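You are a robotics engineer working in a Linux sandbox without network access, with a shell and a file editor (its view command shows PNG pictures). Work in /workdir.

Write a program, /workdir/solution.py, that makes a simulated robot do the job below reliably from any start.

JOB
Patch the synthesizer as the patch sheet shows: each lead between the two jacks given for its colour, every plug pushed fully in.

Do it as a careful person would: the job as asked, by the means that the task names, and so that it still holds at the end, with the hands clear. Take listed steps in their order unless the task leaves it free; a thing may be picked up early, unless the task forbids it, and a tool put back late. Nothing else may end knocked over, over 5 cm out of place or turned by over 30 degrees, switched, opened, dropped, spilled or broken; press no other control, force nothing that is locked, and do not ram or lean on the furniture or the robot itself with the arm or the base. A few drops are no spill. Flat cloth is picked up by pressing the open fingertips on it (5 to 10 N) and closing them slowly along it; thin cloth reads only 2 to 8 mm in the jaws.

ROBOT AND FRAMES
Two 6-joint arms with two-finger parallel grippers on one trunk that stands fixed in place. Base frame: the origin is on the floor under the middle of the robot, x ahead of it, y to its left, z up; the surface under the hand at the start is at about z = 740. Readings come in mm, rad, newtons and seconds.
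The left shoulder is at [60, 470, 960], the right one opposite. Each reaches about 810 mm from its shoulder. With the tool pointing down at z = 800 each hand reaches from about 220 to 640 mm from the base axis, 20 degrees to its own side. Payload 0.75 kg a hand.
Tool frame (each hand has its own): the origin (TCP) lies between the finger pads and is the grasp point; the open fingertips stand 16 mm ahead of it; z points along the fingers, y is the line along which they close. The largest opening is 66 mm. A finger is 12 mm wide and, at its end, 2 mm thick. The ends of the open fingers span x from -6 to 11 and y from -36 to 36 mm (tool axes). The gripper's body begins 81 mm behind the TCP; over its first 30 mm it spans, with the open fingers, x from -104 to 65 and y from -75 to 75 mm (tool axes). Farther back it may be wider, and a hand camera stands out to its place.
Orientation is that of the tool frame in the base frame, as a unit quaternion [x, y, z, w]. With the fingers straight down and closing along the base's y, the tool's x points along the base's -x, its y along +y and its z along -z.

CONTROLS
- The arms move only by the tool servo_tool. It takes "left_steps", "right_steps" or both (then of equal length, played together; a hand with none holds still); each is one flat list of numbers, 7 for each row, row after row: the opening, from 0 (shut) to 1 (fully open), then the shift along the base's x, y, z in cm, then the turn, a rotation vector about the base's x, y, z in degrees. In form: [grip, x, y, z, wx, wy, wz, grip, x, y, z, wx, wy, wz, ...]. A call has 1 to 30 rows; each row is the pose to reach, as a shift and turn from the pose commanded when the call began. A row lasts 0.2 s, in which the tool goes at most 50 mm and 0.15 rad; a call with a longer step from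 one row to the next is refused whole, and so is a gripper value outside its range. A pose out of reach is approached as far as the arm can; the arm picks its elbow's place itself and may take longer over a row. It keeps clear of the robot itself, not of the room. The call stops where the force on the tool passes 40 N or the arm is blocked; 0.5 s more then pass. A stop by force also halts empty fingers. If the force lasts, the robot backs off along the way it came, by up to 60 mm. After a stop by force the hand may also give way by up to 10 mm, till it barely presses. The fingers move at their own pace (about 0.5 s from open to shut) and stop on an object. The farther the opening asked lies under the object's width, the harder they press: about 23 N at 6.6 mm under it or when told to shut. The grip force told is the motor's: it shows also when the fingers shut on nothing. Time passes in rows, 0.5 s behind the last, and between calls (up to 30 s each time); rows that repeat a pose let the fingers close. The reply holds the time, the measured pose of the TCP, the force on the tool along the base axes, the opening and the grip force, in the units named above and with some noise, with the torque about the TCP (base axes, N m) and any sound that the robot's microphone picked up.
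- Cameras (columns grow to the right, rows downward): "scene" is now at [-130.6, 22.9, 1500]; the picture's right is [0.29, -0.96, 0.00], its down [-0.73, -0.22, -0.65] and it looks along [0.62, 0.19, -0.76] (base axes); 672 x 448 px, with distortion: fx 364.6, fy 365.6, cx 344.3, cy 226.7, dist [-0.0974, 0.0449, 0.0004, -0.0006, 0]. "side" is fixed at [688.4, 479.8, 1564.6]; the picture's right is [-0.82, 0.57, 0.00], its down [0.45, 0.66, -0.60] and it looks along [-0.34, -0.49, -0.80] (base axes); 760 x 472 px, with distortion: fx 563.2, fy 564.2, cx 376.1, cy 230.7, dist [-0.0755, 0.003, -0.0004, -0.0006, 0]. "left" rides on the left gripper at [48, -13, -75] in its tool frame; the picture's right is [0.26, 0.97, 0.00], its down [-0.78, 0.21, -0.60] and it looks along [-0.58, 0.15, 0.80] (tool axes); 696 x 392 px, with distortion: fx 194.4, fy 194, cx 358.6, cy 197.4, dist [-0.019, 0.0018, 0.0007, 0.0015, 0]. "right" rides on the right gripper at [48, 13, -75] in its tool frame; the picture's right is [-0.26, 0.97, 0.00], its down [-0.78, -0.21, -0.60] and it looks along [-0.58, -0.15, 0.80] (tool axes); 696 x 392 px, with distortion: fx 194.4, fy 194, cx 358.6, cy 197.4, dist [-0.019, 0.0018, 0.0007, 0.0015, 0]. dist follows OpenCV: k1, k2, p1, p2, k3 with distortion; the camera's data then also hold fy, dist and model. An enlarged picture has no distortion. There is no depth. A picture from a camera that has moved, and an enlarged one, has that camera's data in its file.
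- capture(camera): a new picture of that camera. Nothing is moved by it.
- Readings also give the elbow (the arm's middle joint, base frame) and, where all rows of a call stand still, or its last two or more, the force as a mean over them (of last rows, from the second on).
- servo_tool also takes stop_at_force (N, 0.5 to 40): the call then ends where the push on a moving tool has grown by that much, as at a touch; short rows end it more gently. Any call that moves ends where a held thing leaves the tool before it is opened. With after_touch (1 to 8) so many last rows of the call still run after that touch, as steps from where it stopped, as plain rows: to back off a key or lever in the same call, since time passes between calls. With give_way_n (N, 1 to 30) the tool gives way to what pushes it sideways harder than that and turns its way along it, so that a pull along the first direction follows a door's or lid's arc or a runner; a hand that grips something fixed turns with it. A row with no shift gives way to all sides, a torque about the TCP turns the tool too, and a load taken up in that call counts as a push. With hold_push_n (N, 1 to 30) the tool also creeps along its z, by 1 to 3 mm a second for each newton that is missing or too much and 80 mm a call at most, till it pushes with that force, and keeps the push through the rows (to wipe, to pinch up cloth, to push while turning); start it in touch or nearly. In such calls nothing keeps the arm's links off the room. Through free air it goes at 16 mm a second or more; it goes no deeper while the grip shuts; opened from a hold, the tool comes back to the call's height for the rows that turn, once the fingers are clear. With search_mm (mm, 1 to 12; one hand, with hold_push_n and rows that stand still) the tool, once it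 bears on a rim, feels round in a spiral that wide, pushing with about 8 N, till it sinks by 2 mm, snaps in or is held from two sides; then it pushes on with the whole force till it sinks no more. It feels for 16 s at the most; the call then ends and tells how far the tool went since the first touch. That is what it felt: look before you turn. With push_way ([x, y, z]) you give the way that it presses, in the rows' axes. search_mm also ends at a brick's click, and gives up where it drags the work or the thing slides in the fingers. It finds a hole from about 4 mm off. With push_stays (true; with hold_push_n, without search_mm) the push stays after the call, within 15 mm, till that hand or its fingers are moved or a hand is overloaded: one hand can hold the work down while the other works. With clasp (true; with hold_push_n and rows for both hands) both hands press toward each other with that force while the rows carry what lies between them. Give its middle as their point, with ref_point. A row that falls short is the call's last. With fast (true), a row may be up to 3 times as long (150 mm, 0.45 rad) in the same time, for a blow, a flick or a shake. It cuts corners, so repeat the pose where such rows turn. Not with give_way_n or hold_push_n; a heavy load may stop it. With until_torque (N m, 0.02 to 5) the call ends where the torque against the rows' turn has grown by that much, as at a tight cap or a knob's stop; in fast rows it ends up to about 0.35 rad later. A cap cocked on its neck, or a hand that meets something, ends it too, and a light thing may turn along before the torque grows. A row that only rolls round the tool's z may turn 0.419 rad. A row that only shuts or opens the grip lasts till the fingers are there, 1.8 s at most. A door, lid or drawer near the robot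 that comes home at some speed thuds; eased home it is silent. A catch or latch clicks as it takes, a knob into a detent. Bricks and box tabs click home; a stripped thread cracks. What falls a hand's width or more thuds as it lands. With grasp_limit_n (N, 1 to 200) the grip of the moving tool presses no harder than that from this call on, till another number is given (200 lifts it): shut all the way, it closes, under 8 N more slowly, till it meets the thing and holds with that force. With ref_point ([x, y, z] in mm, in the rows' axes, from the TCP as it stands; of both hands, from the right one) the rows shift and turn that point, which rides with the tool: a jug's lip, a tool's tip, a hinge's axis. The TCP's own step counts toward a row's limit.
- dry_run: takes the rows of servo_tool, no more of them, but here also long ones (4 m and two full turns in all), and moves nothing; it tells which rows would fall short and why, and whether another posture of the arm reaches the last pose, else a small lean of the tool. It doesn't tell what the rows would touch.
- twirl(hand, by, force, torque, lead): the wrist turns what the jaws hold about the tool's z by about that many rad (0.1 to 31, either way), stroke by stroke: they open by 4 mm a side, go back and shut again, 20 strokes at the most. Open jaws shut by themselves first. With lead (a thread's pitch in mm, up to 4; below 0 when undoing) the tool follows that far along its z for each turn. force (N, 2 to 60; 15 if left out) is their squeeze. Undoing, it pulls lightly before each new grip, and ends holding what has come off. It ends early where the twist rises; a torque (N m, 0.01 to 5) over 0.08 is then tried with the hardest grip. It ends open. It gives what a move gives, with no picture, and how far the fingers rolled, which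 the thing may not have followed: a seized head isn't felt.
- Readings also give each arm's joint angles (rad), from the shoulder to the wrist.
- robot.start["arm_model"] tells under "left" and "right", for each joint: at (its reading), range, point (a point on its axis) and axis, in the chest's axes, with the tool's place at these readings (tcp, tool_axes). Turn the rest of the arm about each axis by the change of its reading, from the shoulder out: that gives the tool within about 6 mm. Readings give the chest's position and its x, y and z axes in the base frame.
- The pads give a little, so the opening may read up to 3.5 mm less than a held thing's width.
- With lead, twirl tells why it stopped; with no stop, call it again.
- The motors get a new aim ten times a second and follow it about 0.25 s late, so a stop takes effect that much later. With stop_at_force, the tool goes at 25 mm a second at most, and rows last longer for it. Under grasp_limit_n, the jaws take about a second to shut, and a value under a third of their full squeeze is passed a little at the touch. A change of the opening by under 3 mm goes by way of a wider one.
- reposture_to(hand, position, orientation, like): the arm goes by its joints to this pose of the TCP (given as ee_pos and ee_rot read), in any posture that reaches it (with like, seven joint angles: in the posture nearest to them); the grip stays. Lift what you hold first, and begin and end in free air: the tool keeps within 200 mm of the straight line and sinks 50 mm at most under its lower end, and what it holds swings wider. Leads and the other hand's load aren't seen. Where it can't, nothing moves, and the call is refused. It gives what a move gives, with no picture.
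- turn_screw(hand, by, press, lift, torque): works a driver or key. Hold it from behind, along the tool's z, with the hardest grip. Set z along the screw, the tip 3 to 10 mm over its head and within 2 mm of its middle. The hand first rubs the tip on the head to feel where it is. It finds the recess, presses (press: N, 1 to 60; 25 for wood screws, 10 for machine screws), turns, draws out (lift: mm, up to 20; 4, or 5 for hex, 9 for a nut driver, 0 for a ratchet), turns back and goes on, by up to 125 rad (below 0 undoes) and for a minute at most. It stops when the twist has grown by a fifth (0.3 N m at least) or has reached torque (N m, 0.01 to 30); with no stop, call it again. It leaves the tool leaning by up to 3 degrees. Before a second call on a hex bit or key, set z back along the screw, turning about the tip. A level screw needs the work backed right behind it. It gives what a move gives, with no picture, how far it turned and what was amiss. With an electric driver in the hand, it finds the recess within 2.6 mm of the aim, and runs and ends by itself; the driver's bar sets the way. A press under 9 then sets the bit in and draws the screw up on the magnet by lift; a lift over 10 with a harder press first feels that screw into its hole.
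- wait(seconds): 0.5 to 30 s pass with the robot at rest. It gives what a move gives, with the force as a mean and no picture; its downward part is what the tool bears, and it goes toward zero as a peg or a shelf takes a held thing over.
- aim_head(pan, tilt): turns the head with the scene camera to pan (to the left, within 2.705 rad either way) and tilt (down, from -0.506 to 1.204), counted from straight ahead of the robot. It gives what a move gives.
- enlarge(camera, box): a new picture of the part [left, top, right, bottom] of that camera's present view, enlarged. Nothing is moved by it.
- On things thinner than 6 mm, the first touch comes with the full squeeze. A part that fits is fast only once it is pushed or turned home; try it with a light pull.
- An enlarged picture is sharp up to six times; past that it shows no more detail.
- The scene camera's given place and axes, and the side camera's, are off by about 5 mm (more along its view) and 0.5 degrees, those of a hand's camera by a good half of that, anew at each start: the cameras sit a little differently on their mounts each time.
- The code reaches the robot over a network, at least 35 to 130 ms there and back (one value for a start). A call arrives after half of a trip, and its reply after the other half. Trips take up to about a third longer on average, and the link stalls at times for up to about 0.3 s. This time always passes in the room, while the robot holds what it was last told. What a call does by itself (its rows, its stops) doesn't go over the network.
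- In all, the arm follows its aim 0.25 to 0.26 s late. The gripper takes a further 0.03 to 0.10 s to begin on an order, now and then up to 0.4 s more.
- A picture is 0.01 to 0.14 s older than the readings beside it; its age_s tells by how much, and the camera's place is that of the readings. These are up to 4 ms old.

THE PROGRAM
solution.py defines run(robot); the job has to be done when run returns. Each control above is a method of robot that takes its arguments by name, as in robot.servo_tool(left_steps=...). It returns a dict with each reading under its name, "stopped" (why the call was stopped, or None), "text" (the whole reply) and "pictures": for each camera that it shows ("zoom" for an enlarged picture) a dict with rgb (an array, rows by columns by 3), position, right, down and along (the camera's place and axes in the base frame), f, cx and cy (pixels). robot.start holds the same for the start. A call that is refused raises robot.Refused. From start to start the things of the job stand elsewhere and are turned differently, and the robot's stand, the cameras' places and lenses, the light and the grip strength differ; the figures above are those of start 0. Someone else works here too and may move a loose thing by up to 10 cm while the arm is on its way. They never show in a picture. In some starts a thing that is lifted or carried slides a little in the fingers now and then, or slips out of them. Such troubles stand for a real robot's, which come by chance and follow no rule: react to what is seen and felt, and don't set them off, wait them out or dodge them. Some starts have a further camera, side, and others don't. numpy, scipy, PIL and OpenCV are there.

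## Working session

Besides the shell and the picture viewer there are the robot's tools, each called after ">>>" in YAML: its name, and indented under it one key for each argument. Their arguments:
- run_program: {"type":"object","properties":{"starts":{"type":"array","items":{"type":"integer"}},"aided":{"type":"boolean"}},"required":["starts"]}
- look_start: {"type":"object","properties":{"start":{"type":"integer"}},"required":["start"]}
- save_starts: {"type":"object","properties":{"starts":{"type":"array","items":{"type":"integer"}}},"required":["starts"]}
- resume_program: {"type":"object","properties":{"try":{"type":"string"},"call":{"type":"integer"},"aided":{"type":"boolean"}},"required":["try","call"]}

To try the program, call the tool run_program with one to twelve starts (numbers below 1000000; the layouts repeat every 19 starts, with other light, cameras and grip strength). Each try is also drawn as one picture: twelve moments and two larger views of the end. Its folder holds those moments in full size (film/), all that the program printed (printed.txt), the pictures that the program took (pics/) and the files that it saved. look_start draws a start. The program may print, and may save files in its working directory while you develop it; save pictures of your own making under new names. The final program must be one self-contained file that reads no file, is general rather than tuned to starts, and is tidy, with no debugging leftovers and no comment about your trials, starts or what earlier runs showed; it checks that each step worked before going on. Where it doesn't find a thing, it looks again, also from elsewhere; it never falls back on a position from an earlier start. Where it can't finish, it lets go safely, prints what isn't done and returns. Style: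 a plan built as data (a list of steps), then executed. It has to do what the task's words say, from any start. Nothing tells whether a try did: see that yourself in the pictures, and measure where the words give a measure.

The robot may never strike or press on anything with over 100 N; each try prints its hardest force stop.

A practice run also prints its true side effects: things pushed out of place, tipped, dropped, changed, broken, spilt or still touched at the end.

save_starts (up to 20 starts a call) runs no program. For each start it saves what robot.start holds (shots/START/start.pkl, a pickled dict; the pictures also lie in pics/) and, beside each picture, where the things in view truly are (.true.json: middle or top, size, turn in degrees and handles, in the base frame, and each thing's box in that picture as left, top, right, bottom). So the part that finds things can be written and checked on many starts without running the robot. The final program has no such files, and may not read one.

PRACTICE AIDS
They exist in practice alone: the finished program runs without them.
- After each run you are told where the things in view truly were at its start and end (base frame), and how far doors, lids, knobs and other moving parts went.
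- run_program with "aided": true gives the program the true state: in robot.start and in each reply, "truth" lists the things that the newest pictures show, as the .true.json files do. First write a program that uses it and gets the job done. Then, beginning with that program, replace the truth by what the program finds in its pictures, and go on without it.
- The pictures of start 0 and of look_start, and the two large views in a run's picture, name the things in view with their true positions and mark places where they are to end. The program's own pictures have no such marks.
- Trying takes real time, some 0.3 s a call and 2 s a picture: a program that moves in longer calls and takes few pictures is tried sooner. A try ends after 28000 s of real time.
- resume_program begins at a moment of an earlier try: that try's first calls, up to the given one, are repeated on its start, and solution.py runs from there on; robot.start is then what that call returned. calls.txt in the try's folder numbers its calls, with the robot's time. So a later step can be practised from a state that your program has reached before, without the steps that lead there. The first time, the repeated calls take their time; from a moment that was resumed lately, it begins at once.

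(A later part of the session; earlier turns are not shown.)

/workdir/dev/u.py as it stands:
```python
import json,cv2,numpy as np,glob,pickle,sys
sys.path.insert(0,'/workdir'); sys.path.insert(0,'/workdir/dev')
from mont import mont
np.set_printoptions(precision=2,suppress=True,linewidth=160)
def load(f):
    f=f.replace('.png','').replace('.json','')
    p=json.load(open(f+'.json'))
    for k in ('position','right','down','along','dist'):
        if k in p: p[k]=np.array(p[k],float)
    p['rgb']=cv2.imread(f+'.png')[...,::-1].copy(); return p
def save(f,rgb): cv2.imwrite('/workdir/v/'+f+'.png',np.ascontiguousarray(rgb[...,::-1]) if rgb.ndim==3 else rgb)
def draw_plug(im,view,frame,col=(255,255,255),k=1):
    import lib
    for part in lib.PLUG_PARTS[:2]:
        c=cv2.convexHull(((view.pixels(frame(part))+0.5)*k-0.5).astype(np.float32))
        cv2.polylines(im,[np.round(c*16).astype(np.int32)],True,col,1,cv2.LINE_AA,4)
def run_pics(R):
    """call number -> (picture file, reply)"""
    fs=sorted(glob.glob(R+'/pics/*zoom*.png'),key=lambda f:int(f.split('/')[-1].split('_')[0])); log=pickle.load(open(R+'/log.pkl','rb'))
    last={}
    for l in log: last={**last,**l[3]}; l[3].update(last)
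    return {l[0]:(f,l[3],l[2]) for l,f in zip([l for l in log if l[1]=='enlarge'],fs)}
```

```bash
cd /workdir && cat src/55_bench.py src/60_grasp.py src/65_pick.py
```

```text
# ---------------------------------------------------------------- the bench, as the cameras show it

Loose = namedtuple("Loose", "plug crowding")


class Eye:
    """A camera that stands still for now."""

    def __init__(self, robot, camera):
        self.robot, self.camera = robot, camera
        self.view = View(robot.capture(camera=camera)["pictures"][camera])

    def look(self, point, width):
        """A picture round a point, about this wide there."""
        zoom = self.view.size[0] / self.view.scale_at(point) / width
        return enlarged(self.robot, self.camera, self.view.size, self.view.project(point), np.clip(zoom, 1.2, 6))


def hand_points(opening):
    """Points on the hand's surface, and how far each lies from the fingertips."""
    def span(a, b):
        return np.linspace(a, b, int(abs(b - a) / 14) + 2)

    points = []
    for z in np.r_[16:-30:-6, -30:-77:-12]:
        x0, x1, y0, y1 = (np.interp(z, FINGER_SECTIONS[:, 0], column) for column in FINGER_SECTIONS.T[1:])
        points += [(x, side * (y + opening / 2), z) for x, y, side in product(span(x0, x1), (y0, y1), (1, -1))]
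    for block in HAND_BLOCKS:
        points += product(*(span(*ends) for ends in block))
    points = np.array(points)
    return points, np.hypot(points[:, 0], points[:, 2] - 16)


HAND_POINTS = {opening: hand_points(opening) for opening in (PICK_OPENING, RELEASE_OPENING)}


def gap_to_posts(points, posts):
    """Each point's distance from the nearest upright block, given as x, y, half its width and depth, and its top."""
    posts = np.array(posts, float)[:, None]
    beyond = np.concatenate([np.abs(points[:, :2] - posts[..., :2]) - posts[..., 2:4],
                             points[:, 2:] - posts[..., 4:]], -1)
    return (np.linalg.norm(np.maximum(beyond, 0), axis=-1) + np.minimum(beyond.max(-1), 0)).min(0)


class Bench:
    """Where the synthesizer, the sheet and the leads are, which jacks hold a plug, and which of those stand proud."""

    def __init__(self, robot):
        self.robot = robot
        self.panel = self.picture = self.diagram = self.head = None
        self.overview = self.leads = None
        self.seated, self.proud = {}, {}

    def turn_head(self, pan):
        self.robot.aim_head(pan=pan, tilt=0.9)
        self.head = Eye(self.robot, "scene")

    def find_panel(self):
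        """Finds the panel anew; the first time, it keeps a picture of it to know it by."""
        for pan in (0.0, 0.4, -0.4):
            self.turn_head(pan)
            self.panel, likeness = spot_panel(self.head.look(TABLE_MIDDLE + [0, 500 * pan, 0], 1000))
            view = self.view_panel() if likeness > 0.4 else None
            if view:
                return view
        raise Setback("the synthesizer is not in view")

    def view_panel(self):
        """Updates the panel's pose. Returns a picture whose pose is in the panel's axes, or None if it is gone."""
        view = self.head.look(self.panel.t, 440)
        camera = self.panel.inv() @ view.pose
        picture = drawn_panel(PRINT_SCALE) if self.picture is None else self.picture
        change, agree = track_panel(view, Pose(), camera, picture, np.array([5, 5, 8, 0.5, 0.5, 2]), (12, 4, 3),
                                    Colours(view.rgb).leads(margin=2))
        log('  panel agree', agree, change.t) #DEV
        if agree < 12:
            return None
        self.panel = level_panel(view, change @ camera)
        view.pose = change @ camera
        if self.picture is None:
            grid = view.project(panel_grid(PRINT_SCALE)).astype(np.float32)
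            self.picture = cv2.remap(view.grey, grid, None, cv2.INTER_CUBIC)
        return view

    def read_patch(self):
        patch = {}
        for aside, width in ((0, 700), (-150, 700), (150, 700), (0, 1000)):
            found, diagram = read_sheet(self.head.look(self.panel([aside, 220, 90]), width))
            if len(found) > len(patch):
                patch, self.diagram = found, diagram
            if len(patch) == len(HUES):
                break
        return patch

    def seat_height(self, view, colours, jack):
        """How far the plug in a jack stands out above its seat, or None if it isn't there."""
        colour = self.seated[jack]
        home = Plug(JACKS[jack], -UP)
        hidden = colours.leads(but=colour)
        spine = view.project(home.at(np.linspace(-BODY, -8, 10)))
        if sample((colours.mask(colour) | hidden).astype(np.float32), spine).mean() < 0.6:
            return None
        to_camera = view.pose.inv()
        plug = fit_plug(view, colours.cover(colour), home.moved(to_camera), to_camera.R[:, 1],
                        [0.02, 0.5, 4, 1, 0.1], hidden).moved(view.pose)
        log('  seat', jack, plug.shoulder - JACKS[jack], round(plug.misfit, 2)) #DEV
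        return plug.shoulder[2] if plug.misfit < 0.6 else 0.0

    def level_under(self, view, pixel):
        """The heights of what may carry a thing that shows at a pixel."""
        x, y, _ = self.panel.inv()(view.on_level(pixel, PANEL_Z + PLUG_HALF)[0])
        gap = max(abs(x) - SYNTH_HALF[0], abs(y) - SYNTH_HALF[1])
        return [PANEL_Z] * int(gap < 5) + [TABLE_Z] * int(gap > -15)

    def loose_plugs(self, eye, colour, worst, shunned):
        """The plugs of a colour that a camera shows outside the jacks, other than the shunned ones."""
        wide = eye.look(TABLE_MIDDLE, 1150)
        colours = Colours(wide.rgb)
        if eye is self.head:
            self.overview, self.leads = wide, colours.leads().astype(np.float32)
        cover = colours.cover(colour)
        foot = 25 - DIAGRAM_RISE
        sheet = self.diagram([[-230, foot, 0], [230, foot, 0], [230, 100, 0], [-230, 100, 0]])
        cv2.fillConvexPoly(cover, np.clip(wide.project(sheet), -9999, 9999).astype(np.int32), 0)
        broad = int(24 * wide.scale_at(TABLE_MIDDLE))
        cover[cv2.dilate(cv2.blur(cover, (broad, broad)), np.ones((broad + 3,) * 2)) > 0.85] = 0
        standing = [Plug(self.panel(JACKS[jack]), -UP) for jack in self.seated if self.seated[jack] == colour]

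        found, views = [], []
        for pixel, _ in plug_shapes(cover, wide.scale_at(TABLE_MIDDLE), 10):
            place = wide.on_level(pixel, TABLE_Z + 15)[0]
            if (len(found) + len(standing) >= 2 or len(views) == 4 or place[0] > self.diagram.t[0] - 60
                    or abs(place[1]) > 520 or any(view.inside(view.project(place), 70) for view in views)):
                continue
            view = eye.look(place, 290)
            views.append(view)
            found += self.plugs_in(view, colour, standing + shunned + [loose.plug for loose in found], worst)
        return sorted(found, key=lambda loose: loose.plug.misfit)[:2 - len(standing)]

    def plugs_in(self, view, colour, known, worst):
        """The resting plugs of a colour in a close picture, other than the known ones."""
        colours = Colours(view.rgb)
        cover, hidden = colours.cover(colour), colours.leads(but=colour)
        leads = colours.leads(margin=0).astype(np.float32)
        scale = view.scale_at(view.on_level(view.size / 2, TABLE_Z + 15)[0])
        flanks = np.array(list(product([0], [-16, -13, -10, -7.5, 7.5, 10, 13, 16], range(-22, -6, 2))))
        found = []

        def is_new(pixel):
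            return all(np.linalg.norm(view.project(plug.middle) - pixel) > 8 * scale
                       for plug in known + [loose.plug for loose in found])

        for pixel, way in plug_shapes(cover, scale):
            if is_new(pixel) and view.inside(pixel, 20 * scale):
                plug = min((resting_plug(view, cover, hidden, pixel, way, level)
                            for level in self.level_under(view, pixel)), key=lambda plug: plug.misfit)
                log('  cand', plug.at(-11), describe(plug), round(plug.misfit, 2)) if plug.misfit < 0.9 else None #DEV
                if plug.misfit < worst and plug.way[2] < 0.25 and is_new(view.project(plug.middle)):
                    frame = Pose(axes(plug.way, view.pose.t - plug.middle), plug.shoulder)
                    found.append(Loose(plug, sample(leads, view.project(frame(flanks))).mean()))
        return found

    def litter(self, place, radius):
        """The share of the table round a place that leads cover."""
        points = panel_grid(0.5, (radius, radius)) + [*place[:2], TABLE_Z + 3]
        return sample(self.leads, self.overview.project(points)).mean()

    def tangle(self, pose, plugged):
        """A cost for the hand's body coming near the cables that arch between these jacks."""
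        points, spans = HAND_POINTS[RELEASE_OPENING]
        posts = [(*place[:2], 0, 0, ARCH_HEIGHT) for a, b in product(plugged, repeat=2) if plugged[a] == plugged[b]
                 for place in np.linspace(JACKS[a], (JACKS[a] + JACKS[b]) / 2, 6)]
        gap = gap_to_posts((self.panel.inv() @ pose)(points[spans > 90]), posts).min()
        return (max(45 - gap, 0) / 15) ** 2

    def clearance(self, hand, pose, opening):
        """How much room a hand has at a pose, beyond what its errors need."""
        points, spans = HAND_POINTS[opening]
        points = pose(points)
        posts = [(0, 0, *SYNTH_HALF, 0)] + [(x, KNOB_Y, 9, 9, 16) for x in MODULE_X]
        posts += [(*JACKS[jack][:2], PLUG_HALF, PLUG_HALF, BODY + TAIL) for jack in self.seated]
        back = max(self.panel.t[0], pose.t[0]) + 40
        gaps = np.min([gap_to_posts(self.panel.inv()(points), posts), gap_to_posts(points + hand.drift, ROBOT_POSTS),
                       points[:, 2] - TABLE_Z - 30 * ((spans > 80) & (np.abs(points[:, 1]) > 350)),
                       (points - [back, 0, TABLE_Z]) @ [-np.cos(SHEET_LEAN), 0, np.sin(SHEET_LEAN)]], axis=0)
        return ((gaps - np.interp(spans, [8, 50, 200], [-2.3, 4, 17])) / (0.2 + spans / 150)).min()
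# ---------------------------------------------------------------- choosing grasps and stances

Grasp = namedtuple("Grasp", "cost held side")
Stance = namedtuple("Stance", "cost facing")

ACROSS = np.array([0.0, 1.0, 0.0])
TOWARD_CAMERA = unit([0.45, 0.0, -0.89])
HOVER = np.array([-10.0, 0.0, 24.0])
GRIP_POINT, GRIP_ALONG = np.array([1.0, 0.0, 11.8]), 15.0

# A held plug's tilt from the tool's x toward its z, in degrees. At the first ones the hand can
# plug it in while its camera sees the jack; the others only serve to lay it down elsewhere.
PLUGGING_TILTS = (35, 30, 40, 45)
MOVING_TILTS = (35, 25, 15, 5, -5, -15, 55, 180, 195, 210)


def held_plug(tilt, roll=0):
    """A plug in the tool's axes, as deep between the fingertips as a table allows them when they roll round it."""
    way = np.array([np.cos(np.radians(tilt)), 0, np.sin(np.radians(tilt))])
    up = np.sign(way[0]) * np.array([way[2], 0, -way[0]])
    depth = min((corner - GRIP_POINT) @ up for corner in FINGER_EDGES[2]) + PLUG_HALF
    return Plug(GRIP_POINT + (depth - abs(roll) / 6) * up + GRIP_ALONG * way, way)


def tilt_of(held):
    return np.degrees(np.arctan2(held.way[2], held.way[0]))


def grasp_pose(held, side, plug, back=0.0):
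    """The tool's pose with a plug where it is to be held, closing along side; or so far back from there."""
    R = axes(plug.way, side) @ axes(held.way, ACROSS).T
    return Pose(R, plug.middle + R @ (back * TOWARD_CAMERA - held.middle))


def level_side(held, plug):
    return np.sign(held.way[0]) * unit(np.cross(plug.way - [1e-3, 0, 0], UP))


def awkwardness(hand, bench, poses, opening):
    """A cost for going to the last of these poses through the others; infinite where the hand can't."""
    ease = np.inf
    for pose in poses[::-1]:
        ease = min(ease, hand.chain.ease(pose))
        if ease < 0.7:
            return np.inf
    clearance = min(bench.clearance(hand, pose, opening) for pose in poses)
    return 3 / ease ** 2 + max(10 - clearance, 0) ** 2 / 25 if clearance > 0 else np.inf


def best_grasp(hand, bench, plug, tilts, rolls=None):
    """The easiest grasp of a plug, or None."""
    flat = plug.way[2] > -0.3
    best = Grasp(np.inf, None, None)
    for tilt, roll in product(tilts, rolls or sorted(range(-18, 19, 6) if flat else range(-165, 181, 15), key=abs)):
        held = held_plug(tilt, roll * flat)
        side = rotation(np.radians(roll) * plug.way) @ level_side(held, plug)
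        poses = [grasp_pose(held, side, plug, back) for back in (60, 25, 0)]
        cost = min(abs(tilt - 35) / 7, 4 + abs(tilt - 35) / 50) + (side[2] / (0.12 if flat else 0.5)) ** 2
        if cost < best.cost and poses[0].R[2, 2] < -0.3:
            cost += awkwardness(hand, bench, poses, PICK_OPENING)
            best = min(best, Grasp(cost, held, side), key=lambda grasp: grasp.cost)
    return best if best.held else None


def upright(held, tip):
    """The tool's pose, facing along x, with its plug pointing down and the plug's tip at a place."""
    R = axes(-UP, [1, 0, 0]) @ axes(held.way, UP).T
    return Pose(R, tip - R @ held.tip)


def jack_axes(jack, facing):
    return Pose(rotation(facing * UP), JACKS[jack])


def best_stance(hand, bench, held, colour, jack):
    """The easiest way to face a jack with a held plug, as an angle in the panel's axes; or None."""
    if not 22 < tilt_of(held) < 54:
        return None
    stances = []
    for aside in range(-70, 71, 5):
        frame = bench.panel @ jack_axes(jack, np.radians(90 + aside))
        poses = [frame @ upright(held, tip) for tip in (HOVER, -PIN * UP)]
        cost = (aside / 35) ** 2 + awkwardness(hand, bench, poses, RELEASE_OPENING)
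        if cost < np.inf:
            cost += bench.tangle(poses[-1], {**bench.seated, jack: colour})
        stances.append(Stance(cost, np.radians(90 + aside)))
    return min(stances) if min(stances).cost < np.inf else None


def best_resting_place(hand, bench, held, takers, anchor):
    """The pose in which to lay a held plug down so that one of the takers can grasp it for plugging, or None.

    anchor is where the lead's other end is plugged in, if it is.
    """
    best = (np.inf, None)
    for x, y, angle in product(range(-350, 351, 50), range(-240, -119, 30), np.radians(range(0, 360, 45))):
        plug = Plug([x, y, TABLE_Z + PLUG_HALF - PANEL_Z], heading(angle)).moved(bench.panel)
        cost = 40 * bench.litter(plug.middle, 35) + 15 * bench.litter(plug.at(-110), 60)
        cost += max(300 - plug.middle[0], 0) / 10
        if anchor is None:
            ends = np.array([y, y - 220 * np.sin(angle)])
            cost += max(ends.max() + 140, 0) / 15 + max(TABLE_EDGE_Y + 50 - ends.min(), 0) / 5
        else:
            away = (plug.shoulder - anchor) * [1, 1, 0]
            cost += ((np.linalg.norm(away) - 125) / 20) ** 2 + (angle_between(away, plug.way) / 20) ** 2
            plug = Plug(plug.shoulder + 6 * UP, plug.way - 0.8 * UP)
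        if cost < min(best[0], 15):
            pose = grasp_pose(held, level_side(held, plug), plug).shifted(3 * UP)
            cost += awkwardness(hand, bench, [pose.shifted(80 * UP), pose], PICK_OPENING)
            if cost < best[0]:
                rolls = [0] if anchor is None else [0, -30, 30]
                grasps = [best_grasp(taker, bench, plug, [35], rolls) for taker in takers]
                cost += 2 * min((grasp.cost for grasp in grasps if grasp), default=np.inf)
                best = min(best, (cost, pose), key=lambda place: place[0])
    return best[1]
# ---------------------------------------------------------------- picking a plug up

def hover_over(hand, bench, colour, plug, grasp, tilts):
    """Brings the hand over a plug. Returns the plug as the hand's camera finds it, and the grasp that suits it."""
    expected = plug.moved(Pose(t=hand.drift))
    hover = grasp_pose(grasp.held, grasp.side, expected, 60)
    hand.grip = LOOK_OPENING
    hand.travel(hand.raised(hover, hover.t[2] + 90), hover)
    guess = expected.moved(hand.pose.inv())
    sight = Sight(hand, colour, guess.middle, 2.2)
    seen = sight.search(guess, 30)
    if seen is None:
        raise Setback(f"the {colour} plug is not where it was")
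    found = sight.tempered(seen, guess, 0.4 if plug.way[2] > -0.3 else 0.7).moved(hand.pose)
    log(' found', found.middle - expected.middle, describe(found), round(found.misfit, 2), truth(colour)) #DEV

    shift = (found.middle - expected.middle) * [1, 1, 0]
    shift *= np.linalg.norm(shift) > 18
    if angle_between(found.way, plug.way) > 10 or shift.any():
        way = unit(found.way * [1, 1, found.way[2] < -0.2])
        shift[2] = max(PLUG_HALF, -(PIN + BODY / 2) * way[2]) - max(PLUG_HALF, -(PIN + BODY / 2) * plug.way[2])
        plug = Plug(plug.middle + shift + way * BODY / 2, way)
        grasp = best_grasp(hand, bench, plug, tilts) or best_grasp(hand, bench, plug, MOVING_TILTS)
        if grasp is None:
            raise Setback(f"the {hand.name} hand has no room at the {colour} plug")
        log(' regrasp', round(tilt_of(grasp.held)), grasp.side, round(grasp.cost, 1)) #DEV
        hand.travel(grasp_pose(grasp.held, grasp.side, found, 55), pace=15)
    return found, grasp


def close_in(hand, colour, found, grasp):
    """Brings the open fingers round a plug, looking after each move. Returns the plug in the tool's axes."""
    hand.grip = PICK_OPENING
    floor = grasp_pose(grasp.held, grasp.side, found).t[2] - 8

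    def target(back):
        pose = grasp_pose(grasp.held, grasp.side, found, back)
        return pose.shifted(max(floor - pose.t[2], 0) * UP)

    for backs, limits in (([20], [3.0, 6.0, 5.0, 9]), ([13, 0], [3.0, 2.8, 2.0, 9])):
        for _ in range(4):
            hand.move(*map(target, backs), pace=4 + backs[-1] / 4)
            backs = backs[-1:]
            guess = found.moved(hand.pose.inv())
            sight = Sight(hand, colour, guess.middle, 3)
            seen = sight.plug(guess)
            if seen is None:
                raise Setback(f"the {colour} plug went out of sight")
            raw = seen #DEV
            seen = sight.tempered(seen, guess)
            found = seen.moved(hand.pose)
            miss = (seen.middle + backs[0] * TOWARD_CAMERA - grasp.held.middle) @ axes(grasp.held.way, ACROSS)
            log(' back', backs[0], 'miss', miss, 'tilt', round(tilt_of(raw), 1), round(np.degrees(seen.way[1]), 1), 'fit', round(seen.misfit, 2), 'F', hand.force, 'z', round(found.middle[2] - hand.drift[2], 1)) #DEV
            if backs[0] == 0 and hand.force[2] > 7:
                floor, miss[1] = hand.pose.t[2], 0
            error = np.max(np.abs([*miss, angle_between(seen.way, grasp.held.way)]) / limits)
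            if error < 1:
                break
        if error > 2:
            raise Setback(f"the fingers do not come to rest round the {colour} plug")
    if hand.force[2] > 10:
        hand.move(hand.pose.shifted(0.5 * UP), strain=0)
    return seen


def pick(hand, bench, colour, plug, grasp, tilts):
    """Grasps a plug under the hand camera's eye and lifts it. Returns it in the tool's axes."""
    seen = close_in(hand, colour, *hover_over(hand, bench, colour, plug, grasp, tilts))
    hand.set_grip(0)
    log(' closed', hand.opening, hand.force) #DEV
    if not hand.holds_plug():
        raise Setback(f"the fingers did not close on the {colour} plug alone")
    hand.move(hand.pose.shifted(19 * UP), hand.raised(hand.pose, hand.pose.t[2] + 50), pace=10)
    return check_held(hand, colour, Plug(seen.shoulder * [1, 0, 1], seen.way * [1, 0, 1]))


def check_held(hand, colour, held, sight=None):
    """The held plug, as known so far and as the hand's camera shows it now."""
    if not hand.holds_plug():
        raise Setback(f"the {colour} plug slipped out of the fingers")
    sight = sight or Sight(hand, colour, held.middle, 3)
    seen, unmoved = sight.plug(held), sight.fit(held, [0.01, 0.3, 0.3, 0.3, 0.01])
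    if seen is None:
        log(' held unseen', round(unmoved.misfit, 2)) #DEV
        return held
    log(' held', seen.at(-GRIP_ALONG) - GRIP_POINT, 'tip', seen.tip, 'tilt', round(tilt_of(seen), 1), round(np.degrees(seen.way[1]), 1), 'fit', round(seen.misfit, 2), round(unmoved.misfit, 2), 'w', hand.opening) #DEV
    if seen.misfit < 0.6 * unmoved.misfit:
        return sight.tempered(seen, held)
    return sight.tempered(seen, held, 0.5) if seen.misfit < 1.1 * unmoved.misfit else unmoved
```

```bash
cd /workdir && cat src/80_job.py
```

```text
# ---------------------------------------------------------------- the job

Choice = namedtuple("Choice", "cost hand plug grasp jack")
Step = namedtuple("Step", "colour jacks ends")
TRIES = 12


class Patcher:
    def __init__(self, robot):
        self.robot = robot
        self.troubles = (Setback, robot.Refused)
        self.hands = [Hand(robot, name) for name in ("left", "right")]
        self.bench = Bench(robot)
        self.tried = []

    def let_go(self, hand):
        """Opens the fingers a little, draws them off whatever they are at and parks the hand."""
        for rise in (20, -5, 60):
            try:
                if hand.grip < RELEASE_OPENING:
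                    hand.set_grip(RELEASE_OPENING)
                if hand.pose.t[2] < PANEL_Z + ARCH_HEIGHT:
                    back = -hand.pose.R[:, 2]
                    path = [hand.pose.shifted(by * back) for by in (6, 14, 24)] if hand.aim_known else [hand.pose]
                    path.append(path[-1].shifted(90 * back * [1, 1, 0] + rise * UP))
                    hand.travel(*map(hand.raised, path), pace=20)
                hand.park()
                return
            except self.troubles as trouble:
                print(f"Drawing back: {trouble}")
                log('SETBACK let_go', trouble) #DEV
                snapshot(self) #DEV

    def attempt(self, action, subject):
        """Does one thing; whatever comes of it, the hands are clear afterwards."""
        try:
            action(subject)
        except self.troubles as trouble:
            print(f"Setback: {trouble}")
            log('SETBACK', trouble, truth(getattr(subject, 'colour', ''))) #DEV
            snapshot(self) #DEV
        for hand in self.hands:
            self.let_go(hand)

    def learn_drift(self, hand):
        """Shows the panel to the hand's camera, to tie the hand's readings to the scene camera's."""
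        bench, held = self.bench, held_plug(35)
        for module in ("LFO", "OSC", "CLOCK") if hand.name == "left" else ("FILTER", "ENV", "AMP"):
            jack = f"{module} OUT"
            stance = best_stance(hand, bench, held, None, jack)
            if stance:
                pose = bench.panel @ jack_axes(jack, stance.facing) @ upright(held, HOVER + [20, 0, 5])
                hand.travel(hand.raised(pose, PANEL_Z + 130), hand.raised(pose))
                tool = hand.over_panel(hand.look(held.at(0), 2), bench.picture, bench.panel.inv() @ hand.pose, True)
                if tool:
                    hand.drift = hand.pose(GRIP_POINT) - bench.panel(tool(GRIP_POINT))
                    log('drift', hand.name, hand.drift) #DEV
                    return

    def review(self):
        """Looks at the panel, forgets the plugs that have left their jacks and notes those that are not home."""
        bench = self.bench
        view = bench.view_panel() or bench.find_panel()
        colours = Colours(view.rgb)
        heights = {jack: bench.seat_height(view, colours, jack) for jack in bench.seated}
        bench.seated = {jack: bench.seated[jack] for jack in heights if heights[jack] is not None}
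        bench.proud = {jack: heights[jack] for jack in bench.seated if heights[jack] > 3}
        log('GONE', heights) if bench.proud or len(heights) > len(bench.seated) else None #DEV

    def viewpoints(self):
        """The cameras to look for a plug with, one after the other."""
        yield self.bench.head
        if "side" in self.robot.start["pictures"]:
            yield Eye(self.robot, "side")
        for hand, x in product(self.hands, (self.bench.panel.t[0], 260)):
            lookout = Pose(rotation([0, -0.5, 0]) @ hand.rest.R, [x, 0.35 * hand.rest.t[1], hand.rest.t[2]])
            hand.travel(hand.raised(lookout))
            yield Eye(self.robot, hand.name)
            hand.park()

    def stances(self, hand, step):
        """How the hand would face each open jack of a step, if it can."""
        stances = {jack: best_stance(hand, self.bench, held_plug(35), step.colour, jack)
                   for jack in step.jacks if jack not in self.bench.seated}
        log(' stances', hand.name, {j: (round(s.cost, 1), round(np.degrees(s.facing) - 90)) for j, s in stances.items() if s}) #DEV
        return {jack: stance for jack, stance in stances.items() if stance}

    def best_choice(self, step, plugs):
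        """The best way to go on with these plugs, or None; without a jack if the plug must first be laid elsewhere."""
        stances = {hand: self.stances(hand, step) for hand in self.hands}
        if not any(stances.values()):
            raise Setback(f"no hand can get at the jacks of the {step.colour} lead")
        choices = []
        for hand, (plug, crowding) in product(self.hands, plugs):
            doubt = 30 * crowding + 20 * max(plug.misfit - 0.45, 0) + 4 * self.tries_at(plug)
            grasp = best_grasp(hand, self.bench, plug, PLUGGING_TILTS)
            for jack, stance in stances[hand].items() if grasp else ():
                choices.append(Choice(doubt + grasp.cost + stance.cost, hand, plug, grasp, jack))
            grasp = best_grasp(hand, self.bench, plug, MOVING_TILTS)
            if grasp:
                choices.append(Choice(doubt + grasp.cost + 15, hand, plug, grasp, None))
        return min(choices, key=lambda choice: choice.cost, default=None)

    def tries_at(self, plug):
        return sum(np.linalg.norm(plug.middle - tried.middle) < 15 for tried in self.tried)

    def choose_loose(self, step, count):
        """Looks for so many loose plugs, from one place after the other. Returns the best choice, or None."""
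        shunned = [plug for plug in self.tried if self.tries_at(plug) > 1]
        for worst in (0.62, 0.8)[:count]:
            for eye in self.viewpoints():
                plugs = self.bench.loose_plugs(eye, step.colour, worst, shunned)
                log(' eye', eye.camera, [round(float(p.crowding), 2) for p in plugs], 'truth', truth(step.colour)) #DEV
                choice = self.best_choice(step, plugs) if plugs else None
                if choice or len(plugs) == count:
                    return choice
        return None

    def take(self, step, choice):
        """Picks the chosen plug up: (the hand, the plug in it, the jack it is meant for)."""
        if choice is None:
            self.tried.clear()
            raise Setback(f"no {step.colour} plug can be found and grasped")
        for hand in self.hands:
            hand.park()
        _, hand, plug, grasp, jack = choice
        log(' choice', hand.name, plug.at(-11), describe(plug), 'tilt', round(tilt_of(grasp.held)), grasp.side, round(grasp.cost, 1), jack) #DEV
        self.tried.append(plug)
        return hand, pick(hand, self.bench, step.colour, plug, grasp, PLUGGING_TILTS if jack else MOVING_TILTS), jack

    def fetch(self, step):
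        """Takes a loose plug; or, to begin anew, one that stands proud or whose other end can't be got at."""
        bench = self.bench
        standing = sorted((jack for jack in step.jacks if jack in bench.seated), key=lambda jack: jack in bench.proud)
        choice = None if set(standing) & set(bench.proud) else self.choose_loose(step, 2 - len(standing))
        if choice or not standing:
            return self.take(step, choice)
        jack = standing[-1]
        log('UNPLUG', jack) #DEV
        plug = Plug(bench.panel(JACKS[jack]) + bench.proud.get(jack, 0) * UP, -UP)
        del bench.seated[jack]
        try:
            return self.take(step, self.best_choice(step, [Loose(plug, 0)]))
        except self.troubles:
            bench.seated[jack] = step.colour
            raise

    def hoisted(self, hand):
        """The pose, in front of the synthesizer, at which a lead hangs free from the hand."""
        x, y, z = self.bench.panel.inv()(hand.pose.t)
        place = self.bench.panel([x, np.clip(y, TABLE_EDGE_Y + 70, -140), z])
        return hand.raised(Pose(hand.pose.R, [max(place[0], 290), *place[1:]]), TABLE_Z + 310)

    def lay_down(self, hand, held, step, anchor):
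        takers = [taker for taker in self.hands if self.stances(taker, step)] or self.hands
        pose = best_resting_place(hand, self.bench, held, takers, anchor)
        if pose is None:
            raise Setback("there is no place to lay the plug")
        log(' lay down', pose(held.middle), describe(held.moved(pose))) #DEV
        pose, way = pose.shifted(hand.drift), pose.R @ held.way
        path = [hand.raised(pose, TABLE_Z + 90)]
        if anchor is None:
            path = [self.hoisted(hand), hand.raised(pose.shifted(-150 * way), TABLE_Z + 300), *path]
        hand.travel(hand.raised(hand.pose, PANEL_Z + 70), *path, pace=20)
        hand.move(pose, pace=10)

    def carry(self, insertion, step, anchor):
        """Brings the plug over its jack. A lead's free end is first set down in front of the synthesizer."""
        hand, x = insertion.hand, JACKS[insertion.jack][0]
        hover, near = insertion.pose(HOVER), hand.raised(insertion.pose(HOVER + [-35, 0, 15]))
        if anchor is None:
            between = np.mean([JACKS[jack][0] for jack in step.jacks])
            landing = self.bench.panel([np.clip(between, x - 50, x + 50), -170, 0])
            over = hand.raised(Pose(hover.R, landing), TABLE_Z + 300)
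            path = [self.hoisted(hand), over, over, over, hand.raised(over.shifted(-70 * UP))]
        else:
            path = [hand.raised(hand.pose.toward(near, 0.3), near.t[2])]
        hand.travel(*path, near, hover, pace=20)

    def plug_in(self, step):
        """Plugs one more end of a lead in, or lays it where that can be done."""
        bench = self.bench
        hand, held, jack = self.fetch(step)
        anchor = next((bench.panel(JACKS[other]) for other in step.jacks if other in bench.seated), None)
        stance = jack and best_stance(hand, bench, held, step.colour, jack)
        if stance:
            insertion = Insertion(hand, bench, step.colour, jack, held, stance.facing)
            try:
                self.carry(insertion, step, anchor)
                insertion.run()
                bench.seated[jack] = step.colour
                self.tried.clear()
                return
            except self.troubles as trouble:
                print(f"At {jack}: {trouble}")
                log('SETBACK insertion', trouble, truth(step.colour)) #DEV
                snapshot(self) #DEV
                held = insertion.held
        if hand.holds_plug():
            self.lay_down(hand, held, step, anchor)

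    def done(self, step):
        return len(set(step.jacks) & set(self.bench.seated) - set(self.bench.proud)) >= step.ends

    def carry_out(self, plan):
        """Works on the first step that the panel doesn't show done, till no such step has a try left."""
        tries = dict.fromkeys(plan, TRIES)
        while step := next((step for step in plan if tries[step] and not self.done(step)), None):
            log('STEP', step, clock()) #DEV
            tries[step] -= 1
            self.attempt(self.plug_in, step)
            self.review()


def make_plan(patch):
    """The steps in order: leads by their outputs from left to right, so that no plug bars the way to a later jack."""
    order = sorted(patch, key=lambda colour: min(JACKS[jack][0] for jack in patch[colour]))
    return [Step(colour, patch[colour], ends) for colour in order for ends in (1, 2)]


def run(robot):
    patcher = Patcher(robot)
    plan = []
    try:
        for hand in patcher.hands:
            hand.park()
        patcher.bench.find_panel()
        plan = make_plan(patcher.bench.read_patch())
        for hand in patcher.hands:
            patcher.attempt(patcher.learn_drift, hand)
        patcher.carry_out(plan)
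    except patcher.troubles as trouble:
        print(f"Giving up: {trouble}")
    patched = [step.colour for step in plan if step.ends == 2 and patcher.done(step)]
    missing = [colour for colour in HUES if colour not in patched]
    print("Not patched: " + ", ".join(missing) if missing else "Every lead is patched.")
```

```bash
cd /workdir && cat src/70_insert.py; cat build.sh; cat dev/wrap.py; cat dev/sum.sh dev/show.sh
```

```text
# ---------------------------------------------------------------- plugging in

# The strokes with which the tip feels for the hole: from and to, the way the hand faces, and how far aside.
STROKES = [(0.5, 4.5, 0.0), (-3.5, 1.5, 0.0), (-2.0, 4.0, 1.1), (-2.0, 4.0, -1.1)]


class Insertion:
    """Brings a held plug into a jack. Places are in the jack's axes: x the way the hand faces, z up."""

    def __init__(self, hand, bench, colour, jack, held, facing):
        self.hand, self.bench, self.colour, self.jack, self.held = hand, bench, colour, jack, held
        self.on_panel = jack_axes(jack, facing)
        self.frame = (bench.panel @ self.on_panel).shifted(hand.drift)

    def pose(self, tip):
        return self.frame @ upright(self.held, np.array(tip, float))

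    def tip(self):
        return self.frame.inv()(self.hand.pose(self.held.tip))

    def sight(self, rough):
        """Sees the plug and the panel in one picture, which ties the jack to the arm's readings."""
        hand = self.hand
        sight = Sight(hand, self.colour, self.held.at(0), 2)
        self.held = check_held(hand, self.colour, self.held, sight)
        guess = self.on_panel @ self.frame.inv() @ hand.pose
        tool = hand.over_panel(sight.view, self.bench.picture, guess, rough)
        before = self.tip() #DEV
        if tool is None or np.linalg.norm(tool.t - guess.t) > 30:
            log(' lost', tool and tool.t - guess.t) #DEV
            return False
        self.frame = hand.pose @ tool.inv() @ self.on_panel
        log(' tip', before, '->', self.tip(), truth(self.colour)) #DEV
        return True

    def line_up(self):
        for aside in (0, 12, -12):
            if aside:
                self.hand.move(self.pose(HOVER + [0, aside, 8]))
            if self.sight(rough=True):
                break
        else:
            raise Setback("the hand's camera does not find the panel")
        for _ in range(3):
            if not 20 < tilt_of(self.held) < 56:
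                raise Setback(f"the {self.colour} plug turned in the fingers")
            self.hand.move(self.pose([0, 0, 7]))
            if self.sight(rough=False) and np.linalg.norm(self.tip() - 7 * UP) < 4:
                return
        raise Setback(f"the {self.colour} plug does not come to rest over its jack")

    def press(self, tip, force):
        self.hand.press(self.pose(tip), self.held.tip, -force * self.frame.R[:, 2])
        log('  press', np.array(tip), force, '->', self.tip(), self.hand.force, self.hand.heard) #DEV
        if not self.hand.holds_plug():
            raise Setback(f"the {self.colour} plug slipped out of the fingers")

    def sinks(self):
        """Whether the pin goes on down where it is."""
        tip = self.tip()
        self.press([*tip[:2], -8], 2)
        return self.tip()[2] < max(min(tip[2] - 1.2, -3), -5)

    def stroke(self, start, end, aside):
        """Sets the tip on the panel and slides it forward. Returns whether it dropped into the jack."""
        place = np.array([start, aside])
        for height in (3.0, 2.0):
            self.hand.move(self.pose([*place, height]))
            log('  lower', self.tip(), self.hand.force) #DEV
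        self.press([*(1.5 * place - 0.5 * self.tip()[:2]), -2], 0.5)
        level, stride = 0.0, 1.5
        for _ in range(9):
            tip = self.tip()
            if tip[2] < level - 1.1:
                if self.sinks():
                    return True
                level = self.tip()[2]
            if tip[0] > end or stride > 4:
                break
            level = min(max(level, tip[2]), 0.6)
            self.press([tip[0] + stride, 1.5 * aside - 0.5 * tip[1], min(tip[2], level) - 0.2], 2.5)
            stride = 1.5 if self.tip()[0] > tip[0] + 0.5 else stride + 1
        return False

    def push(self):
        """Pushes harder and harder till the plug snaps home. Returns whether it did."""
        hand = self.hand
        hand.heard, middle = "", self.tip()[:2]
        for force in (7, 12, 16, 20, 24, 28):
            self.press([*middle, np.clip(self.tip()[2] - 2, -PIN - 1, -8)], force)
            if "snap" in hand.heard or self.tip()[2] > -4:
                break
        home = "snap" in hand.heard or self.tip()[2] < 1 - PIN
        if home:
            self.press([*middle, self.tip()[2] - 1], 10)
        hand.press(hand.pose, self.held.tip, -UP)
        return home

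    def run(self):
        for _ in range(3):
            self.line_up()
            if any(self.stroke(*stroke) for stroke in STROKES) and self.push():
                return
            self.hand.move(self.pose([*self.tip()[:2], 10]), self.pose(HOVER))
        raise Setback(f"the {self.colour} plug does not go into its jack")
#!/bin/bash
cd /workdir
python3 - "$@" <<'Q'
import sys,glob
parts=[open(f).read().rstrip('\n') for f in sorted(glob.glob('src/*.py'))]
open('dev/lib.py','w').write('\n\n\n'.join(parts)+'\n')
if sys.argv[1:]==['final']:
    open('solution.py','w').write('\n'.join(l for l in '\n\n\n'.join(parts).split('\n') if '#DEV' not in l)+'\n')
elif sys.argv[1:]!=['lib']:
    parts+=[open(f).read().rstrip('\n') for f in sys.argv[1:]]
    open('solution.py','w').write('\n\n\n'.join(parts)+'\n')
Q
import pickle, time as _time, traceback
np.set_printoptions(precision=1,suppress=True,linewidth=200,legacy='1.25') if np.__version__>='2' else np.set_printoptions(precision=1,suppress=True,linewidth=200)
_out=open('out.txt','w'); _R=[]
CAP,SETBACKS=620,9
class Cap(BaseException): pass
_print=print
def print(*a): _print(_R[0].n,'PRINT',*a,file=_out,flush=True)
def log(*a):
    _print(_R[0].n,*a,file=_out,flush=True)
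    _R[0].setbacks+=str(a[0]).startswith('SETBACK')
class Logged:
    def __init__(s,r): s.r=r; s.start=r.start; s.n=0; s.setbacks=0; s.log=[]; s.truth={}; s.aims=[]
    def __getattr__(s,name):
        f=getattr(s.r,name)
        if name=='Refused': return f
        def g(**k):
            if s.n>=CAP or s.setbacks>=SETBACKS: raise Cap()
            s.n+=1; r=f(**k)
            for c,p in r['pictures'].items():
                cv2.imwrite(f'c{s.n:03d}.jpg',p['rgb'][...,::-1],[cv2.IMWRITE_JPEG_QUALITY,90])
            for c in HUES:
                ts=[t for t in r.get('truth') or [] if t['name']==c+' plug']
                if ts and r['pictures']: s.truth[c]=ts
            s.log.append((s.n,name,k,{a:b for a,b in r.items() if a!='pictures'}))
            extra=[l for l in r['text'].split('\n') if not l.startswith(('left_','right_','time','chest','head','left joints','right joints','taken','stops so far')) and 'times; it has' not in l]
            if extra: log('   ',name,extra)
            return r
        return g
    def save(s): pickle.dump(s.log,open('log.pkl','wb')); pickle.dump(s.aims,open('aims.pkl','wb'))
def truth(c): return ' '.join(f"T{np.array(t['centre']).astype(int)}h{(t['yaw']+270)%360-180:.0f}d{90-t['tilt']}" for t in _R[0].truth.get(c,[]))
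_T0=_time.time()
def clock(): return f"real {_time.time()-_T0:.0f} robot {[l[3]['time'] for l in _R[0].log if 'time' in l[3]][-1]} at {_time.strftime('%H:%M:%S')}"
def describe(p): return f"h{np.degrees(np.arctan2(p.way[1],p.way[0])):.0f}d{-np.degrees(np.arcsin(p.way[2])):.0f}"
def snapshot(p):
    r=_R[0]
    if 'side' in r.start['pictures']:
        v=View(r.start['pictures']['side']); enlarged(r,'side',v.size,v.project(p.bench.panel([0,-80,0])),1.8)
    else: p.bench.head.look(p.bench.panel([0,-80,0]),700)
_run=run
def run(robot):
    robot=Logged(robot); _R.append(robot); t=_time.time()
    pickle.dump(robot.start,open('start.pkl','wb'))
    try: _run(robot)
    except Cap: log('CAPPED')
    except Exception: log(traceback.format_exc()); raise
    finally: log('END real',round(_time.time()-t),'cpu',round(_time.process_time())); robot.save()
#!/bin/bash
for d in $(ls -d /workdir/runs/$1_start* | sort -V); do echo "== ${d##*/} $(grep -h ' END ' $d/out.txt) $(grep ' drift' $d/out.txt | sed 's/.*drift//; s/  */ /g' | tr -d '\n')"
awk '/ STEP /{match($0,/colour=.[a-z]+/); c=substr($0,RSTART+8,1); match($0,/ends=./); c=c substr($0,RSTART+5,1)} /SETBACK|GONE|UNPLUG|CAPPED|Traceback|pop|Not patched/{printf "%s:%s; ", c, $0}' $d/out.txt | sed 's/ T\[[^;]*;/;/g; s/SETBACK //g; s/the [a-z]* plug //g; s/(the readings[^;]*;[^;]*;/;/g; s/np.float64//g; s/\(\.[0-9]\)[0-9]*/\1/g'; echo; done
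#!/bin/bash
awk -v a=$2 -v b=$3 '$1>=a && $1<=b' /workdir/runs/$1/out.txt | grep -v "seat \|stances\|panel agree\|heard: " | sed 's/  */ /g; s/\[ /[/g; s/ \]/]/g; s/(the readings.*//' | cut -c1-${4:-150}
```

```bash
cd /workdir && cat dev/t30.py; echo ------; cat dev/replay.py; echo -----; cat dev/ed.py; echo ----; dev/sum.sh 020
```

```text
from replay import *
np.set_printoptions(precision=1,suppress=True,linewidth=200)
rows=pickle.load(open('v/rows.pkl','rb'))
ch={}
for r in rows:
    if (r[0],r[1]) not in ch: ch[r[0],r[1]]=Chain(pickle.load(open(f'runs/020_start{r[0]}/start.pkl','rb')),r[1])
good=[r for r in rows if r[2] and np.linalg.norm(r[3])<24]
print(len(good),[ (r[0],r[1],r[3]) for r in rows if r[2] and np.linalg.norm(r[3])>=24])
P=held_plug(33).at(-11)
for n,i in (('none',10),('const',5)):
    E=np.array([r[i] for r in good]); print(n,np.sqrt((E**2).mean(0)),np.abs(E).max(0))
for sig in ([0,0,0,3,3,3],[.3,.3,.3,3,3,3],[.6,.6,.6,3,3,3],[1,1,1,3,3,3],[.5,.5,.5,2,2,2],[.5,.5,.5,3,2,3],[.5,.5,.5,2,3,2],[.5,.5,.5,2,2,4],[.5,1,1,3,3,3],[1,.5,.5,3,3,3]):
    S=np.diag(np.radians(sig)**2); E=[]
    for r in good:
        c=ch[r[0],r[1]]; const,_,_,q,rot=r[9]
        J=c.forward(q)[2].T
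        d=S@J.T@np.linalg.solve(J@S@J.T+np.radians(.4)**2*np.eye(3),rot)
        true=c.pose(q)(GRIP_POINT)-const
        drift=c.pose(q+d)(GRIP_POINT)-true
        head=c.pose(r[8])(P)-r[10]
        E.append(c.pose(r[8]+d)(P)-head-drift)
    E=np.array(E); print(sig,E.mean(0),np.sqrt((E**2).mean(0)),np.abs(E).max(0))
print(np.array([r[9][3] for r in rows[::12]]))
------
from u import *
import lib,time,re,os
from lib import *
lib.log=lambda *a:None
lib.describe=lambda p:f"h{np.degrees(np.arctan2(p.way[1],p.way[0])):.0f}d{-np.degrees(np.arcsin(p.way[2])):.0f}"
lib.truth=lambda c:''
class Rb: Refused=KeyError
class Replay:
    def __init__(s,R):
        s.R=R; s.P=run_pics(R); S=int(R.split('start')[1])
        rb=Rb(); rb.start=pickle.load(open(R+'/start.pkl' if os.path.exists(R+'/start.pkl') else f'shots/{S}/start.pkl','rb')); s.patcher=Patcher(rb); s.bench=b=s.patcher.bench
        s.hands={h.name:h for h in s.patcher.hands}
        ks=iter(sorted(s.P))
        class E:
            def look(e,*a): return s.view(next(ks))
        b.head=E(); b.turn_head=lambda p:None
        b.find_panel(); b.read_patch()
        s.out=open(R+'/out.txt').read().split('\n')
    def view(s,k): return View(load(s.P[k][0]))
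    def hand(s,k):
        f,r,a=s.P[k]; h=s.hands[a['camera']]; h.take(r); v=s.view(k); h.look=lambda *a:v; return h
    def colour(s,k):
        return [re.search(r"colour='(\w+)'",l).group(1) for l in s.out if ' STEP ' in l and int(l.split()[0])<k][-1]
    def calls(s,pat): return [int(l.split()[0]) for l in s.out if re.search(pat,l)]
-----
def sub(f,a,b,n=1):
    s=open(f).read(); assert s.count(a)==n,(f,a,s.count(a)); open(f,'w').write(s.replace(a,b))
def cut(f,a,b,new):
    s=open(f).read(); i=s.index(a); j=s.index(b,i) if b else len(s); open(f,'w').write(s[:i]+new+s[j:])
----
== 020_start1 428 END real 997 cpu 117  left [14. -6.4 -0.6] right [ 27. -15.6 3.6]
b2:166 the left hand can't reach; b2:178 the left hand can't reach; 
== 020_start2 337 END real 832 cpu 104  left [ 5.8 -11.4 6.4] right [-0.4 4.2 0.1]
p2:66 the fingers do not come to rest round the purple plug; 
== 020_start3 365 END real 889 cpu 113  left [ -2.7 -15.7 5.4] right [-10.1 18.5 4.8]
r1:150 the right hand can't reach; 
== 020_start4 588 END real 1352 cpu 161  left [-11.5 -3.1 1.7] right [ -7. -5.2 -10. ]
p1:32 the right hand fell short; p1:45 went out of sight; p1:97 no purple plug can be found and grasped; p1:107 went out of sight; y1:520 insertion does not go into its jack; 
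== 020_start5 328 END real 911 cpu 106  left [-5.4 2.8 -0.3] right [ 1.7 10.7 0.1]

== 020_start7 465 END real 1058 cpu 125  left [-21.4 -19. -3.9] right [4. 0.2 3.1]

== 020_start8 590 END real 1339 cpu 185  left [ 7.1 -18.9 6.9] right [ 3.1 -7.3 -0.1]
y2:367 the right hand can't reach; y2:378 the right hand can't reach; y2:416 the right hand can't reach; y2:437 the fingers do not come to rest round the yellow plug; y2:448 the right hand can't reach; y2:518 is not where it was; y2:541 is not where it was; y2:590 PRINT Not patched: yellow; 
== 020_start9 368 END real 933 cpu 112  left [15.7 31.4 -0.8] right [ 9.1 0.2 -1.4]
g1:218 the fingers do not come to rest round the green plug; 
== 020_start10 422 END real 891 cpu 124  left [ 1.4 10.8 -0.1] right [ 1.9 -5.4 -0.6]
g1:202 the right hand can't reach; g1:221 the fingers do not come to rest round the green plug; g1:242 the right hand can't reach; g1:264 the right hand can't reach; g1:284 the fingers do not come to rest round the green plug; g1:330 the right hand can't reach; g1:353 the right hand can't reach; g1:376 the right hand can't reach; g1:422 the right hand can't reach; g1:422 CAPPED; 
== 020_start11 425 END real 1050 cpu 124  left [-14.4 14.5 0.2] right [-17.8 11.4 2.2]
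p1:31 insertion turned in the fingers; g1:248 the fingers do not come to rest round the green plug; g1:270 the fingers do not come to rest round the green plug; 
== 020_start12 355 END real 917 cpu 106  left [-4.4 -7.4 3.8] right [-17.7 20.3 -0.4]

== 020_start13 337 END real 888 cpu 107  left [ 1.3 -13.7 4.3] right [6.9 1.2 5.2]
```

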